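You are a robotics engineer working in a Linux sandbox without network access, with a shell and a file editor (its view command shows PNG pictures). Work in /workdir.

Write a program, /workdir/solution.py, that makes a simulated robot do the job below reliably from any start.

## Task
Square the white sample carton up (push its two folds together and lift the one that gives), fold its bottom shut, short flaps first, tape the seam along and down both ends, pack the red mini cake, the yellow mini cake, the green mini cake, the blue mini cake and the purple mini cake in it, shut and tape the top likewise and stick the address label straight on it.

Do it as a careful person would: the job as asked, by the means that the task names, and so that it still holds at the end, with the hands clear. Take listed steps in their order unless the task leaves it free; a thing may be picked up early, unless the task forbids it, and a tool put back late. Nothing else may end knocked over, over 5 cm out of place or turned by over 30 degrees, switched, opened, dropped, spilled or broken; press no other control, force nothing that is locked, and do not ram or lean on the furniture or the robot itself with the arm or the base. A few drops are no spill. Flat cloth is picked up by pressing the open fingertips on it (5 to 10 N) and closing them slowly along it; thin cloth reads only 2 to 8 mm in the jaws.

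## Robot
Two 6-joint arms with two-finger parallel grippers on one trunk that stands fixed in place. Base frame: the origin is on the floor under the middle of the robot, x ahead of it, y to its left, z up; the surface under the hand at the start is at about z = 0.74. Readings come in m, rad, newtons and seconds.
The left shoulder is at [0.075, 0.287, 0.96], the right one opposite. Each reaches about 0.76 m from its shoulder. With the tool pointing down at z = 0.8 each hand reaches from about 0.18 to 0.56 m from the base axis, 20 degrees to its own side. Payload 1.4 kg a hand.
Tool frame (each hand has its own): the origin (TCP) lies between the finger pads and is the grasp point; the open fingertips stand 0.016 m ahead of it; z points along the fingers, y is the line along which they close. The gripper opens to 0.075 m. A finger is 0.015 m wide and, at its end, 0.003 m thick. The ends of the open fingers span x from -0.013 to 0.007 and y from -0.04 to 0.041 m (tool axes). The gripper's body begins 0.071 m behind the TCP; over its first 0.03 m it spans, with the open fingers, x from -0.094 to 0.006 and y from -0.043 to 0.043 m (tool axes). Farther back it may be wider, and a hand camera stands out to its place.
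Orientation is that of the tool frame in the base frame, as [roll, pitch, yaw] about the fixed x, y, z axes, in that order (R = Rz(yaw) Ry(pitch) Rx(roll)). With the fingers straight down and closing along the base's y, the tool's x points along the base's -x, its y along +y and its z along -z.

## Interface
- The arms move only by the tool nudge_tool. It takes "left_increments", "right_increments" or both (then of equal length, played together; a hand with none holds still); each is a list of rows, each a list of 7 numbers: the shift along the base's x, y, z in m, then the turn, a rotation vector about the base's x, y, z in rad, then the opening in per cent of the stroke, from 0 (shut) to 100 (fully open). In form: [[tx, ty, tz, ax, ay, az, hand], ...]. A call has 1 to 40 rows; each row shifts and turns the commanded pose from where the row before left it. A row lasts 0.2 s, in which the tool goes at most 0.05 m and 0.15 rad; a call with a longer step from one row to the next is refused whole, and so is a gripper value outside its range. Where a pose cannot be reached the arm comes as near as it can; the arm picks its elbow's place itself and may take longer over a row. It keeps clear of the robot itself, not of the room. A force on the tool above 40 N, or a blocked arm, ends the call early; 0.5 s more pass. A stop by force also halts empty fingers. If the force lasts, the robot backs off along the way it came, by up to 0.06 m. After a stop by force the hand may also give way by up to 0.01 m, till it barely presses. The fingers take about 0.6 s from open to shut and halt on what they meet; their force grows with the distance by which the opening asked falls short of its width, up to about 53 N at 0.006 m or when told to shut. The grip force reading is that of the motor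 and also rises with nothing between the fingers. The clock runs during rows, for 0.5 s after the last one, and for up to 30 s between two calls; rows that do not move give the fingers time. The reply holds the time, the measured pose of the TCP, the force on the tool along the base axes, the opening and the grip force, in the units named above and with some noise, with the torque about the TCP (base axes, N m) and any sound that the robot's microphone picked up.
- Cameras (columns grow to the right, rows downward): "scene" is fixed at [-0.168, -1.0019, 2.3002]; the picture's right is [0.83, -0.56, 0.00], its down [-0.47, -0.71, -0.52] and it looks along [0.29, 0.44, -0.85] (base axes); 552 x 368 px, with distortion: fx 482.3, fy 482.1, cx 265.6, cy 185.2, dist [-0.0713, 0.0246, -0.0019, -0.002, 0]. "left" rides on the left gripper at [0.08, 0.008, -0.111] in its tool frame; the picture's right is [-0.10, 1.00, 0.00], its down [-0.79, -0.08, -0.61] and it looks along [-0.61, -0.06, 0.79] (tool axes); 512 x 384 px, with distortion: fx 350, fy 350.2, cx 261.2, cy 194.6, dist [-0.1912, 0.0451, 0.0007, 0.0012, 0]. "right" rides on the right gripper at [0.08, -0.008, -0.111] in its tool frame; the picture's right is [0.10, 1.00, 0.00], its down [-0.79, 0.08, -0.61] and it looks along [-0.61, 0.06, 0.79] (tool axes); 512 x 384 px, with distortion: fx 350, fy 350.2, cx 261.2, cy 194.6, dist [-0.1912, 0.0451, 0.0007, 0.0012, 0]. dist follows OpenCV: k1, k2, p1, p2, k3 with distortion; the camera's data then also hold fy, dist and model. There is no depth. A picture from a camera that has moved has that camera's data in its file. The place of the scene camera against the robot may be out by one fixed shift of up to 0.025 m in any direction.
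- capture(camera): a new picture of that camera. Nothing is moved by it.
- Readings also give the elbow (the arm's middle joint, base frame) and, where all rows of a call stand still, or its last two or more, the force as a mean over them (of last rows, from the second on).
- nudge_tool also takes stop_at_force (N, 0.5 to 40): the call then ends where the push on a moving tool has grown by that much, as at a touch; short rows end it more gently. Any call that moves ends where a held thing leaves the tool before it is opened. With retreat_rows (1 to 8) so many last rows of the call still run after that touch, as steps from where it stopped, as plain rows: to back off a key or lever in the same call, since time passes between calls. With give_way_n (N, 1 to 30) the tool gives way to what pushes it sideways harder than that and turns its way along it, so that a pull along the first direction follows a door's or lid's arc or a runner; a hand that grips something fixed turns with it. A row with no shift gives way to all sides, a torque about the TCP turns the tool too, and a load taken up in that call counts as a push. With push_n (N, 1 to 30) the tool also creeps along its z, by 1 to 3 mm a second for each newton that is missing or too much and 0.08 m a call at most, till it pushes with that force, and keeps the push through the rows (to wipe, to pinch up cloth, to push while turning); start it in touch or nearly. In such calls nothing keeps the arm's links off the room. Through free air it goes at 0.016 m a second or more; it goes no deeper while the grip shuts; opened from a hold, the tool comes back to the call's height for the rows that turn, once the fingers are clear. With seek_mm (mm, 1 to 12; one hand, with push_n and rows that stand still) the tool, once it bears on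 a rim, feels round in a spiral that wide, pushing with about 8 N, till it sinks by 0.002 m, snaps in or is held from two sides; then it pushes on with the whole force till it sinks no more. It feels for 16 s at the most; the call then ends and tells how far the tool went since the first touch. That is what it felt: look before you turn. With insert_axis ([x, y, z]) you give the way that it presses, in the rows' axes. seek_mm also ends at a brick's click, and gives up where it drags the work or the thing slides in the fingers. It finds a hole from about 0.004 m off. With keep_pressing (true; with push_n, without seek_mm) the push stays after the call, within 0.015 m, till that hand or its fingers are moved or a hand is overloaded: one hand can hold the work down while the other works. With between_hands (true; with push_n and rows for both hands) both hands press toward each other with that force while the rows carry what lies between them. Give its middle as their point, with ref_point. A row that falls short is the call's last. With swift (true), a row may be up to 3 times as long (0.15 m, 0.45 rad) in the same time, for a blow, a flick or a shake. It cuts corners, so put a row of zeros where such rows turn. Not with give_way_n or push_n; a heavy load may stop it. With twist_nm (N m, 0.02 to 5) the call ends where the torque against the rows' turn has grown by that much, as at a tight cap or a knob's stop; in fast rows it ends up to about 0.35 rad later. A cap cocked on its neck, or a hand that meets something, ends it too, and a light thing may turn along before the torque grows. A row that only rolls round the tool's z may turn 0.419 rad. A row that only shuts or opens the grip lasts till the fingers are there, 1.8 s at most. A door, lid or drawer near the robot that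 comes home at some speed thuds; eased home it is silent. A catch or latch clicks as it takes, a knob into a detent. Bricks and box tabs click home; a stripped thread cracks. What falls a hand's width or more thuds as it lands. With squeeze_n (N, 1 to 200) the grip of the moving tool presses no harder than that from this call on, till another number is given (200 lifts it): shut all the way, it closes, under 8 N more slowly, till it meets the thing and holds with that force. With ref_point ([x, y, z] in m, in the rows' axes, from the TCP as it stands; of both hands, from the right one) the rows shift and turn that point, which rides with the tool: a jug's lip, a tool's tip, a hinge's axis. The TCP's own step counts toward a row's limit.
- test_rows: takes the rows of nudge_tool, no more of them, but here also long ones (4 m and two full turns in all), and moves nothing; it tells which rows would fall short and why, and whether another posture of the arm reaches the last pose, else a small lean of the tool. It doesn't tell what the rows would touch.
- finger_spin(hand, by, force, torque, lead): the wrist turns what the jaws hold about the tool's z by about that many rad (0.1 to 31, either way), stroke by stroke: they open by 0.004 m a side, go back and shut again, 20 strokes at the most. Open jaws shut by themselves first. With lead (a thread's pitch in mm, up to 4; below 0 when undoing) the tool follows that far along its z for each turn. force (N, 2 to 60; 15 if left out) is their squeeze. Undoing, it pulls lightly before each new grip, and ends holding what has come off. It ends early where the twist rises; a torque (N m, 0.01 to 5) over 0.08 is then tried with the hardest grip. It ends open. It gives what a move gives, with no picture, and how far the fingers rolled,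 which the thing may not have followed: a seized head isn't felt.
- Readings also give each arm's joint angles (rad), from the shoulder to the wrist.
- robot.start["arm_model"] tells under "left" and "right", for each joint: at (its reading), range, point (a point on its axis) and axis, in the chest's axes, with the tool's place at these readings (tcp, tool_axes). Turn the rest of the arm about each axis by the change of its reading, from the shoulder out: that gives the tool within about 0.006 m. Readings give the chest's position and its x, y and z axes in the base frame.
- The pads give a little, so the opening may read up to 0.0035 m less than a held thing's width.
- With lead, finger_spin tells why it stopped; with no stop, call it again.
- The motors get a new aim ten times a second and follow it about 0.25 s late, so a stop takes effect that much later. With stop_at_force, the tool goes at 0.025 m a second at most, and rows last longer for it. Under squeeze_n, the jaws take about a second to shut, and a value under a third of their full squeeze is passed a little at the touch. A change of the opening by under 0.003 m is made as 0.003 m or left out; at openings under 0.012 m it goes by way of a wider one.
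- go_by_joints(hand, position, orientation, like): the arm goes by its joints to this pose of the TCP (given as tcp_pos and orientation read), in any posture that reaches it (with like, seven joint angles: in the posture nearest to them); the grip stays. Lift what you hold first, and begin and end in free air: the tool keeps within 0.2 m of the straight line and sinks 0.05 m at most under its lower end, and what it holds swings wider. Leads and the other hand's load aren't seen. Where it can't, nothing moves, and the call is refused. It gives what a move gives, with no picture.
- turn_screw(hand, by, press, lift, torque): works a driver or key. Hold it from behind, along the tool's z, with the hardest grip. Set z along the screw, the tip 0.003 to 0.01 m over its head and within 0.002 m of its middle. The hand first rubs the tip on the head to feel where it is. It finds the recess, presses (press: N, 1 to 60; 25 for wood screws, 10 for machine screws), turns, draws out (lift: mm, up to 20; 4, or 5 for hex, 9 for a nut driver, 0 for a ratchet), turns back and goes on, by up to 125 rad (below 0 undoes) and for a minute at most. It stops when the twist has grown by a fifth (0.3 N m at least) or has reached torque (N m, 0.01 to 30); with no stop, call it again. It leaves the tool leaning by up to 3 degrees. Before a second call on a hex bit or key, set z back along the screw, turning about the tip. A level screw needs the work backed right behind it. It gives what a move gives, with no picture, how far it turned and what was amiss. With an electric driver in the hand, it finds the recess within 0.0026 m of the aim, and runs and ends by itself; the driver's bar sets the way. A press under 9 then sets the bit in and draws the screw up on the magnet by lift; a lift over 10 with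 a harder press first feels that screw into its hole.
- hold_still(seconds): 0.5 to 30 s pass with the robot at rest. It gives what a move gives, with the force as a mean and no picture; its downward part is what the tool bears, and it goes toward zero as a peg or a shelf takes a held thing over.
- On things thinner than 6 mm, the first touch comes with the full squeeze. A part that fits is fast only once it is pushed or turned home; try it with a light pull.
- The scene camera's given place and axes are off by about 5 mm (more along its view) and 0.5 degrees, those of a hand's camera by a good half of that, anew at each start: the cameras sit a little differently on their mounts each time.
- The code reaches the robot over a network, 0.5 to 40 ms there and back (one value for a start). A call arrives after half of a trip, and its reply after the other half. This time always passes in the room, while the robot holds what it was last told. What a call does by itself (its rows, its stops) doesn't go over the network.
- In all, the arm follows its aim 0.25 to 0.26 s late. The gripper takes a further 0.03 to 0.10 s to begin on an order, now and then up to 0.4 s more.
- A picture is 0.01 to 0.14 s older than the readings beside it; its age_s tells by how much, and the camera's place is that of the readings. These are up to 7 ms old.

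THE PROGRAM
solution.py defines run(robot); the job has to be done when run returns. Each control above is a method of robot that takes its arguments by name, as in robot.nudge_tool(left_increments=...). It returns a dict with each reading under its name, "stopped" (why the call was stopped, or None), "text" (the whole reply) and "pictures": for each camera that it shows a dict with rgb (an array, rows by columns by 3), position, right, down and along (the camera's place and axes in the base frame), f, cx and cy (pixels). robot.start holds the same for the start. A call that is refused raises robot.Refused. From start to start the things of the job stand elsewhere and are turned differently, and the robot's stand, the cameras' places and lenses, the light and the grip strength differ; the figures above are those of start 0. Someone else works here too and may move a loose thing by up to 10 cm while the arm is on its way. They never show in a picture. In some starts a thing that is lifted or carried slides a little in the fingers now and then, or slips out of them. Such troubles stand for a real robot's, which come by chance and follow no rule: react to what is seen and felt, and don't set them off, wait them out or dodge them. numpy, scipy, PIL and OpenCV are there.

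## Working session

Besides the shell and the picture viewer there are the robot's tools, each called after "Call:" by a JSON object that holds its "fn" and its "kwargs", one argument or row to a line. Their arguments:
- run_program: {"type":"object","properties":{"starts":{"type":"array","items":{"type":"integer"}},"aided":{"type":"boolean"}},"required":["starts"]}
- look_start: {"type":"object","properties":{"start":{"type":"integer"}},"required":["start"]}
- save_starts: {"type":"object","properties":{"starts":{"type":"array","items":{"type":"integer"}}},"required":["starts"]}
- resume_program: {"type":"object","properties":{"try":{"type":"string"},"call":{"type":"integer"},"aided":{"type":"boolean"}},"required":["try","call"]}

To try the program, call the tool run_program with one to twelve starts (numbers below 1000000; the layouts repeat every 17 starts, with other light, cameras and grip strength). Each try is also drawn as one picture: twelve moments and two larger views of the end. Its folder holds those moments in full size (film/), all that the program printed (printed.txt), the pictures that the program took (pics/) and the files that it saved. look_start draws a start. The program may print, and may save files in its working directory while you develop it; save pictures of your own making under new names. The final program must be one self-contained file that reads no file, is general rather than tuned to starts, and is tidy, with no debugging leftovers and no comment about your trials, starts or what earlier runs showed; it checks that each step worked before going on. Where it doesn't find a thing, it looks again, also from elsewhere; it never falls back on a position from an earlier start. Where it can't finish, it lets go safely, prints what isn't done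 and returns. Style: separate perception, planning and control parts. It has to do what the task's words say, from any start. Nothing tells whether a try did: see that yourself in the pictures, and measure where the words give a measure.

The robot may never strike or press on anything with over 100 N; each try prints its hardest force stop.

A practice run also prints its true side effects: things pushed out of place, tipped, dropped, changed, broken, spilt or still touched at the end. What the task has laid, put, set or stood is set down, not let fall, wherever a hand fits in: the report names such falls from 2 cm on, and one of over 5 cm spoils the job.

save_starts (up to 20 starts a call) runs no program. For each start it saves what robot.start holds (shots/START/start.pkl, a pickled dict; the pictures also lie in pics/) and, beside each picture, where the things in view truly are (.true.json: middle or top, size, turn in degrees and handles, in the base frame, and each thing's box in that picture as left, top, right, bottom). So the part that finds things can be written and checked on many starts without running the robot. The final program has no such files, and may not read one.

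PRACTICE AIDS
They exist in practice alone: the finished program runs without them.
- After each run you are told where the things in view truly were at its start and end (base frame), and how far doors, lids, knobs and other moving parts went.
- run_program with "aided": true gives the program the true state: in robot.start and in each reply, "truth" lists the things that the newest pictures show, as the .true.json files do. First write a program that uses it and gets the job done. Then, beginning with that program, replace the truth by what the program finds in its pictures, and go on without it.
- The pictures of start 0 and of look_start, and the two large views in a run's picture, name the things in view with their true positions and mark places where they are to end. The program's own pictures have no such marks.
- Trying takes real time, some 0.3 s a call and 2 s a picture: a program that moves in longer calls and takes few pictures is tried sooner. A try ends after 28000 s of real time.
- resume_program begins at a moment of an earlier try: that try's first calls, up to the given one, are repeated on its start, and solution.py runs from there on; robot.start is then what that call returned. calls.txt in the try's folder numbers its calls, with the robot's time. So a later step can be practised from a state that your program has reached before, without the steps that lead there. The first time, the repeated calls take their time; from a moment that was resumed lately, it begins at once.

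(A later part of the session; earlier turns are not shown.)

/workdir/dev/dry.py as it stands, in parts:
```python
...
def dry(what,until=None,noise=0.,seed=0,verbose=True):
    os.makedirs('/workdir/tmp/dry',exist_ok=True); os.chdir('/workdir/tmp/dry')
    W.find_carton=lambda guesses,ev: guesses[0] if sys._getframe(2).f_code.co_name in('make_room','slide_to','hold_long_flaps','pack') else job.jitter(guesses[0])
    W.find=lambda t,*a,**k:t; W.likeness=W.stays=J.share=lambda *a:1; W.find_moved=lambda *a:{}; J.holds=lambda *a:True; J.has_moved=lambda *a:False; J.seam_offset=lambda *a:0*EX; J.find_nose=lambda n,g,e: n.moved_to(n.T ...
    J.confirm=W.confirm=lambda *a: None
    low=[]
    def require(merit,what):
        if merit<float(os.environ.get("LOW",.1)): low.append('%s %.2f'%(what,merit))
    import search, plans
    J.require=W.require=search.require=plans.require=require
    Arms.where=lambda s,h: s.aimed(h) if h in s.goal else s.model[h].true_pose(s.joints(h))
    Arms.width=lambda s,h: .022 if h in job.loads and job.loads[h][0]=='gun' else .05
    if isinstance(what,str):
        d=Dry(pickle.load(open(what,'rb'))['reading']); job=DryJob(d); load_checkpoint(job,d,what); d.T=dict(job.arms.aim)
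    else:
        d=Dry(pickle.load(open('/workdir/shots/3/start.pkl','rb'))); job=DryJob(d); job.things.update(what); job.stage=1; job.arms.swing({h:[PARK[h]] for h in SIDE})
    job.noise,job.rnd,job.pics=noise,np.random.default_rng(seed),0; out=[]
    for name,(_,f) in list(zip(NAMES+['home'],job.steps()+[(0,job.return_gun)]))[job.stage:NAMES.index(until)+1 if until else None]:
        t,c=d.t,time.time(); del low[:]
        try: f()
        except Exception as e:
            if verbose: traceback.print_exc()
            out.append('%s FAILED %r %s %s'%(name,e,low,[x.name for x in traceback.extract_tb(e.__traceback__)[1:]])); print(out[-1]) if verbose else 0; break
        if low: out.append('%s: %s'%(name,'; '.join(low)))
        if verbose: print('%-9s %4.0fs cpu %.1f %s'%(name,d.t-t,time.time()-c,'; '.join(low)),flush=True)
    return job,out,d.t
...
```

View /workdir/runs/087_start293/film.png

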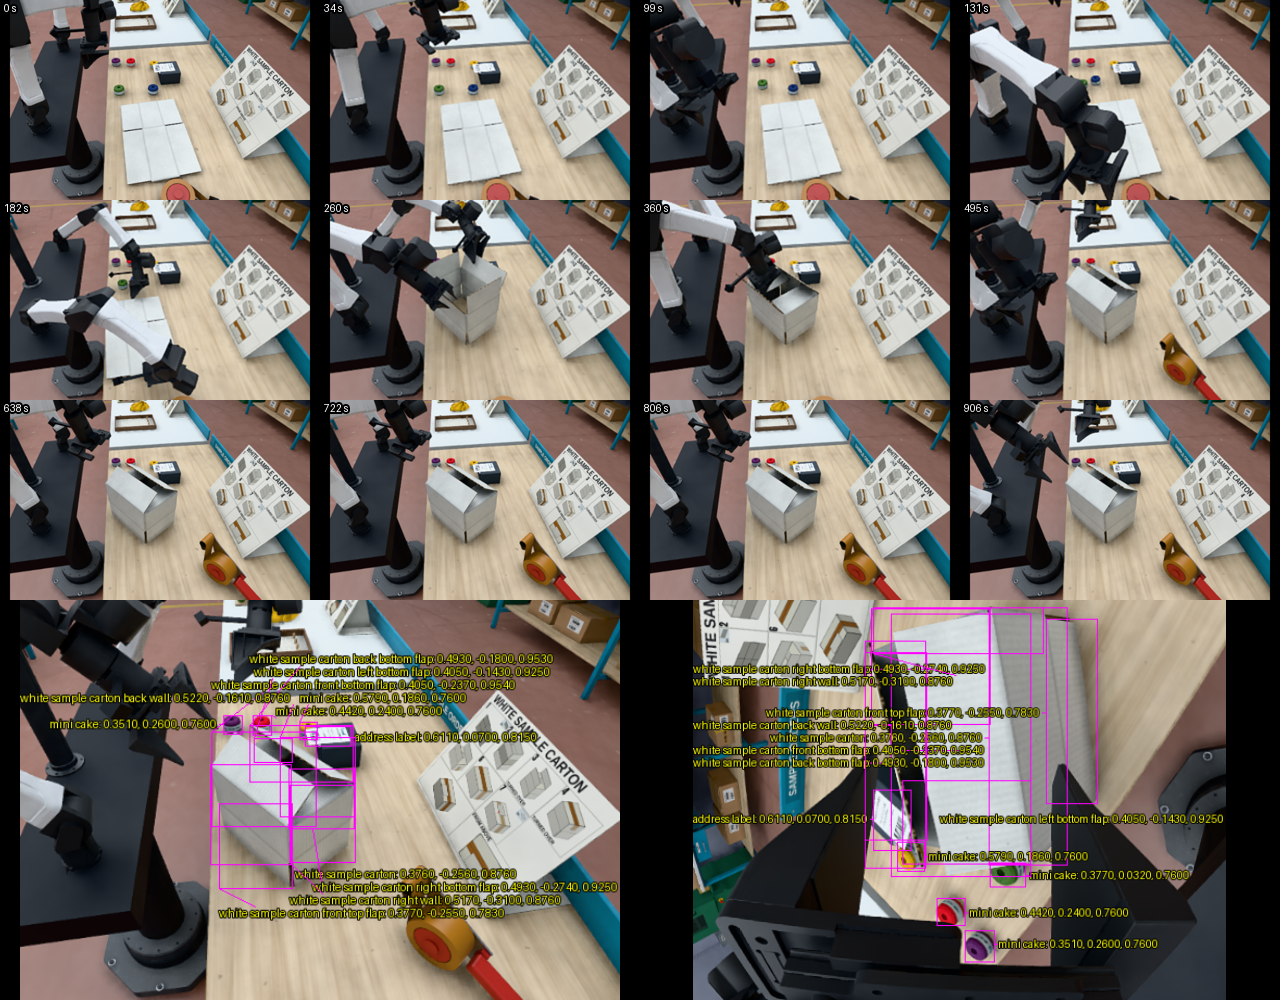

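```bash
cd /workdir/dev; export OMP_NUM_THREADS=1 OPENBLAS_NUM_THREADS=1; sed -i 's/J.has_moved=lambda \*a:False/J.edge_fit=lambda *a:1/' dry.py; cat planning.py; sed -n '/^CAKE_TILTS\|^def cake_grips/,/^def plan_packing/p' plans.py
```

```text
from survey import *


# =====================================================================================
# Planning: clearances and paths
# =====================================================================================
def balls(a, b, radius, count):
    """A row of spheres (x, y, z, radius) from a to b."""
    return np.c_[np.linspace(a, b, count), np.full(count, radius)]


def hand_balls(hand, opening):
    """Spheres that cover the gripper and its camera in the tool frame; the first four are the fingers' ends."""
    half = opening / 2
    fingers = [(x, side * (half + y), z, r) for x, y, z, r in (
        (-0.002, 0, 0.011, 0.005), (-0.004, 0, -0.004, 0.009), (-0.009, 0.001, -0.024, 0.014), (-0.008, 0.007, -0.052, 0.015),
        (-0.035, 0.007, -0.052, 0.015), (-0.06, 0.007, -0.066, 0.013)) for side in (-1, 1)]
    body = [(x, y, -0.088, 0.02) for x in (-0.012, -0.044, -0.076) for y in (-0.027, 0, 0.027)]
    camera = vec(0.08, 0.008 * SIDE[hand], -0.115)
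    return np.vstack([fingers, body, balls((-0.044, 0, -0.125), (-0.044, 0, -0.18), 0.038, 3),
                      balls((0, 0, -0.112), camera, 0.008, 5)[:-1], np.r_[camera, 0.018]])


def turns(axis, angles):
    """Rotations about a coordinate axis by many angles."""
    i, j = (axis + 1) % 3, (axis + 2) % 3
    R = np.zeros((len(angles), 3, 3))
    R[:, axis, axis] = 1
    R[:, i, i] = R[:, j, j] = np.cos(angles)
    R[:, j, i] = np.sin(angles)
    R[:, i, j] = -R[:, j, i]
    return R


def arm_balls(model, postures, in_hand):
    """Centres (posture, sphere, xyz) and radii of the spheres of a hand and of its arm."""
    s, q = -SIDE[model.hand], np.atleast_2d(postures) + model.zeros
    R = turns(2, s * q[:, 0])
    shoulder = arm_base(model.hand) + 0.02 * R[:, :, 0]
    R = R @ turns(1, q[:, 1])
    elbow = shoulder + 0.264 * R[:, :, 2]
    R = R @ turns(1, q[:, 2] - PI / 2)
    heel, knuckle = elbow + 0.06 * R[:, :, 2] + 0.06 * R[:, :, 0], elbow + R @ vec(0.245, 0, 0.06)
    R = R @ turns(1, q[:, 3])
    wrist = knuckle + 0.074 * R[:, :, 0]
    motor = wrist + 0.066 * R[:, :, 2]
    R = R @ turns(2, -s * (q[:, 4] - PI / 2)) @ turns(0, s * q[:, 5]) @ TOOL_AXES
    tool = wrist[:, None] + (in_hand[:, :3] + WRIST_TO_TCP) @ R.transpose(0, 2, 1)
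    links = ([motor, (motor + knuckle) / 2] + list(np.linspace(knuckle, heel, 5)) + list(np.linspace(elbow, shoulder, 5)[:3]))
    radii = [0.04, 0.036] + [0.042] * 5 + [0.048] * 3
    return tf(model.base, np.concatenate([tool, np.stack(links, 1)], 1)), np.r_[in_hand[:, 3], radii]


@functools.lru_cache(None)
def box_edges(*half):
    pieces = []
    for axis, a, b in itertools.product(range(3), (-1, 1), (-1, 1)):
        marks = [np.roll([place, a, b], axis) * half for place in np.linspace(-1, 1, round(half[axis] / 0.014) + 1)]
        pieces += zip(marks, marks[1:])
    return np.array(pieces)


class Block:
    """A box-shaped solid, given by its range along each axis of a frame."""

    def __init__(self, T, x, y, z, colour=None):
        self.T, self.colour = T @ pose((sum(x) / 2, sum(y) / 2, sum(z) / 2)), colour
        self.half = np.abs([x[1] - x[0], y[1] - y[0], z[1] - z[0]]) / 2

    def local(self, points):
        return (points - self.T[:3, 3]) @ self.T[:3, :3]

    def outside(self, local):
        return np.abs(local) - self.half

    def distance(self, points):
        outside = self.outside(self.local(points))
        return np.sqrt((np.maximum(outside, 0) ** 2).sum(-1)) + np.minimum(outside.max(-1), 0)

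    def crossings(self, eye, rays):
        middle, half = -eye[:, None] / rays, self.half[:, None] / np.abs(rays)
        return (middle - half).max(0), (middle + half).min(0)

    def hit(self, eye, rays):
        """After how many of its lengths each ray from the eye meets the solid."""
        first, last = self.crossings(self.local(eye), self.T[:3, :3].T @ rays.T + 1e-12)
        return np.where((first < last) & (first > 0), first, np.inf)

    def edges(self):
        """Pieces of the edges, by (piece, end, xyz)."""
        return tf(self.T, box_edges(*self.half.round(5)))


class Drum(Block):
    """A cylinder about the z axis of a frame."""

    def __init__(self, T, radius, z, colour=None):
        super().__init__(T, (-radius, radius), (-radius, radius), z, colour)

    def outside(self, local):
        return np.stack([np.hypot(local[..., 0], local[..., 1]), np.abs(local[..., 2])], -1) - self.half[1:]

    def crossings(self, eye, rays):
        first, last = super().crossings(eye, rays)
        square = rays[0] ** 2 + rays[1] ** 2
        middle = -eye[:2] @ rays[:2] / square
        half = np.sqrt(np.maximum(middle ** 2 + (self.half[0] ** 2 - eye[:2] @ eye[:2]) / square, 0))
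        return np.maximum(first, middle - half), np.minimum(last, middle + half)

    def edges(self):
        rim = np.array([[heading(k * PI / 7), heading((k + 1) * PI / 7)] for k in range(14)])
        return tf(self.T, np.concatenate([rim + EZ, rim - EZ]) * self.half)


class Solid(list):
    """Blocks that stand fixed."""

    def blocks(self):
        return self


TABLE = Solid([Block(np.eye(4), (-2, 2), (-2, 2), (0, TABLE_Z))])
TRUNK = Solid([Block(np.eye(4), (-0.3, 0.163), (-0.44, 0.44), (0.7, 0.863)), Block(np.eye(4), (-0.1, 0.04), (-0.055, 0.055), (0.8, 2))])


def gaps(centres, radii, blocks):
    """For each posture, the least distance between its spheres and the blocks."""
    return np.min([(block.distance(centres) - radii).min(-1) for block in blocks], 0)


def gaps_between(a, b):
    """For each posture, the least distance between two sets of spheres."""
    (A, ra), (B, rb) = a, b
    square = (A ** 2).sum(-1)[:, :, None] + (B ** 2).sum(-1)[:, None] - 2 * A @ B.transpose(0, 2, 1)
    return (np.sqrt(np.maximum(square, 0)) - ra[:, None] - rb).min((1, 2))


class Room:
    """Judges the postures of one arm among the obstacles and beside the other arm."""

    def __init__(self, model, in_hand, blocks, other=None):
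        self.model, self.in_hand, self.blocks, self.other = model, in_hand, blocks, other

    def clearance(self, postures):
        centres, radii = own = arm_balls(self.model, postures, self.in_hand)
        column = np.tile(arm_base(self.model.hand) - vec(0, 0.07)[:, None] * EZ, (len(centres), 1, 1))
        root = np.concatenate([centres[:, -3:], column], 1), vec(0.06, 0.06, 0.06, 0.074, 0.055)
        count = len(self.in_hand)
        gap = np.min([gaps(*own, self.blocks), gaps_between((centres[:, :count], radii[:count]), root), wrist_reach(postures) - 0.08], 0)
        return gap if self.other is None else np.minimum(gap, gaps_between(own, self.other))

    def route(self, start, goal, shunned):
        """Postures that lead from start to goal, if possible well wide of the robot itself and of the shunned blocks; or None."""
        def own(postures):
            return arm_balls(self.model, postures, self.in_hand)

        def to_other(postures):
            return gaps_between(own(postures), self.other)

        if to_other(goal)[0] < -0.008:
            return None
        rules = [(self.clearance, 0.025, 0.04), (Room(self.model, self.in_hand, TRUNK).clearance, 0.045, 0.06), (to_other, 0.05, 0.08)]
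        rules += [(lambda q: gaps(*own(q), shunned), 0.05, 0.1)] * bool(shunned)
        return find_route(start, goal, rules, 80) or find_route(start, goal, rules[:1], 600)


def find_route(start, goal, rules, tries):
    """Postures that lead from start to goal by straight joint moves, or None.
    Each rule has a measure of clearance, how much of it is wanted, and how fast (m/rad) it has to grow from the ends on."""
    ends = np.array([start, goal])
    spares = [measure(ends) - 0.003 for measure, _, _ in rules]

    def free(a, b):
        q = np.linspace(a, b, int(np.abs(b - a).max() / 0.04) + 2)
        from_ends = np.abs(q[:, None] - ends).max(-1)
        return all((measure(q) >= np.minimum(wanted, (spare + growth * from_ends).min(1))).all()
                   for (measure, wanted, growth), spare in zip(rules, spares))

    if free(start, goal):
        return [goal]
    random = np.random.default_rng(0)
    trees = [[start]], [[goal]]
    for k in range(tries):
        centre = start + (goal - start) * random.random() + vec(0, -0.25, -0.1, 0, 0, 0)
        target = np.clip(centre + random.normal(0, min(0.8, 0.2 + k / 200), 6), JOINT_LOW + 0.08, JOINT_HIGH - 0.08)
        target[2] = max(target[2], 0.7)
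        reached = []
        for tree in trees:
            path = min(tree, key=lambda path: norm(path[-1] - target))
            for part in (1, 0.4):
                q = path[-1] + (target - path[-1]) * part
                if free(path[-1], q):
                    tree.append(path + [q])
                    reached += [tree[-1]] * (part == 1)
                    break
        if len(reached) == 2:
            path = reached[0] + reached[1][-2::-1]
            for _ in range(3):
                path = [q for a, b in zip(path, path[1:]) for q in (a, (a + b) / 2)] + [goal]
                short, k = [start], 0
                while k < len(path) - 1:
                    k = next(j for j in range(len(path) - 1, k, -1) if j == k + 1 or free(path[k], path[j]))
                    short.append(path[k])
                path = short
            return path[1:]
    return None
def cake_grips(tilts, yaws):
    """Poses of the tool in a cake's frame: the fingers close level, and the tool tilts about that line."""
    return np.array([pose((0, 0, 0.029), rz(yaw * DEG) @ ry(tilt * DEG) @ FINGERS_DOWN) for tilt in tilts for yaw in yaws])


CAKE_OPENING, CAKE_TILTS, CAKE_YAWS = 0.075, (-50, -40, -30, -20, -10, 0, 10, 20), range(0, 360, 15)
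CAKE_SPOTS = ((-0.076, -0.08, 0.04), (-0.076, -0.08, -0.04), (-0.012, -0.028, 0.04), (-0.012, -0.028, -0.04), (0.028, 0.012, 0))


def cake_merits(arms, hand, name, T):
    """Merits by (tilt, yaw) of the grips on a cake that stands at T."""
    poses = T @ cake_grips(CAKE_TILTS, CAKE_YAWS)
    table = np.minimum(*(arms.merits(hand, P, CAKE_OPENING, (name,), ends=0) * 1.5 for P in (pose(0.008 * EZ) @ poses, pose(0.06 * EZ) @ poses)))
    return table.reshape(len(CAKE_TILTS), -1)


def later_merit(arms, name, T):
    """The merit of the best grip of either hand on a cake at T, once the open carton stands at its site."""
    with arms.supposing({"carton": ready_to_pack(standing_site(arms, FOLDING_YAW))}):
        return max(cake_merits(arms, hand, name, T).max() for hand in SIDE)


def hemmed_in(arms, name):
    """Whether a cake had better be fetched before the carton stands in the way."""
    T = arms.things[name].T
    return later_merit(arms, name, T) < min(0.12, max(cake_merits(arms, hand, name, T).max() for hand in SIDE) - 0.02)


def plan_cake_move(arms, name, zone, tilts=None):
    """A free spot for a cake clear of the zone's points, where it can be taken again (given tilts: by the right hand with one of them).
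    Returns the hand that carries it there, the tilt of its grip and its pose at the spot."""
    cake, others = arms.things[name], [other for other in arms.things if other not in (name, "table")]
    spots = [on_table((x, y)) for x in np.arange(0.22, 0.62, 0.025) for y in np.arange(-0.1, 0.34, 0.025)]
    spots = [T for T in spots if arms.things["bench"].inside(T[:3, 3]) > 0.05 and cake.moved_to(T).blocks()[0].distance(zone).min() > 0.03
             and clearance(arms, T[:3, 3] + np.outer((0.02, 0.075), EZ), others) > Cake.RADIUS + 0.022]
    spots.sort(key=lambda T: norm(T[:2, 3] - (0.33, -0.1)) + 0.3 * norm(T[:3, 3] - cake.T[:3, 3]))
    taking, found = {hand: cake_merits(arms, hand, name, cake.T).max(1) for hand in SIDE}, (-9,)
    for T in spots:
        for hand in [hand for hand in SIDE if taking[hand].max() > found[0]]:
            setting = cake_merits(arms, hand, name, T)
            merits = np.minimum(np.minimum(taking[hand], setting.max(1)), 0.15) - 0.0002 * np.abs(CAKE_TILTS)
            retaking = later_merit(arms, name, T) - 0.05 if tilts is None else cake_merits(arms, "right", name, T)[tilts].max()
            merit, tilt = min(merits.max(), retaking), merits.argmax()
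            if merit > found[0]:
                found = (merit, hand, tilt, T @ cake_grips([CAKE_TILTS[tilt]], CAKE_YAWS)[setting[tilt].argmax()])
        if found[0] > 0.08:
            break
    require(found[0], "move the %s cake" % name)
    return found[1:]


def plan_packing(arms, carton, number):
```

```bash
cd /workdir; ls dev; wc -l dev/*.py | tail -60
```

```text
__pycache__
brace.py
btab.py
btrace.py
build.py
cmds.py
control.py
crop.py
da.sh
dbg.py
drive.py
dry.py
dryall.py
ed.py
finders.py
gang.py
gedge.py
geometry.py
glean.py
go.sh
gtrace.py
gtrue.py
head.txt
job.py
jumps.py
lab.py
lab2.py
layouts.py
ldet.py
lend.py
lg.sh
lgrip.py
ltrace.py
mont.py
mover.py
old
ov.py
planning.py
plans.py
ptrace.py
pv.py
py
rec.py
rough.py
search.py
sl.sh
slip.py
stub.py
survey.py
sv.py
synth.py
things.py
tr.sh
trace.py
views.py
worker.py
x1.py
x2.py
x3.py
x4.py
x5.py
x6.py
xp.py
    12 dev/brace.py
    23 dev/btab.py
    19 dev/btrace.py
    21 dev/build.py
    22 dev/cmds.py
   219 dev/control.py
     9 dev/crop.py
    15 dev/dbg.py
   135 dev/drive.py
    66 dev/dry.py
     8 dev/dryall.py
    16 dev/ed.py
   326 dev/finders.py
    12 dev/gang.py
    18 dev/gedge.py
   241 dev/geometry.py
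    21 dev/glean.py
    12 dev/gtrace.py
    24 dev/gtrue.py
   490 dev/job.py
    17 dev/jumps.py
    55 dev/lab.py
    46 dev/lab2.py
    28 dev/layouts.py
    13 dev/ldet.py
    14 dev/lend.py
    10 dev/lgrip.py
    17 dev/ltrace.py
    14 dev/mont.py
   104 dev/mover.py
     7 dev/ov.py
   206 dev/planning.py
   477 dev/plans.py
    15 dev/ptrace.py
    23 dev/pv.py
    24 dev/rec.py
    14 dev/rough.py
   117 dev/search.py
    19 dev/slip.py
     7 dev/stub.py
     1 dev/survey.py
    13 dev/sv.py
    19 dev/synth.py
   236 dev/things.py
    21 dev/trace.py
   205 dev/views.py
   267 dev/worker.py
    12 dev/x1.py
    19 dev/x2.py
    16 dev/x3.py
    14 dev/x4.py
    33 dev/x5.py
    16 dev/x6.py
     6 dev/xp.py
  3814 total
```

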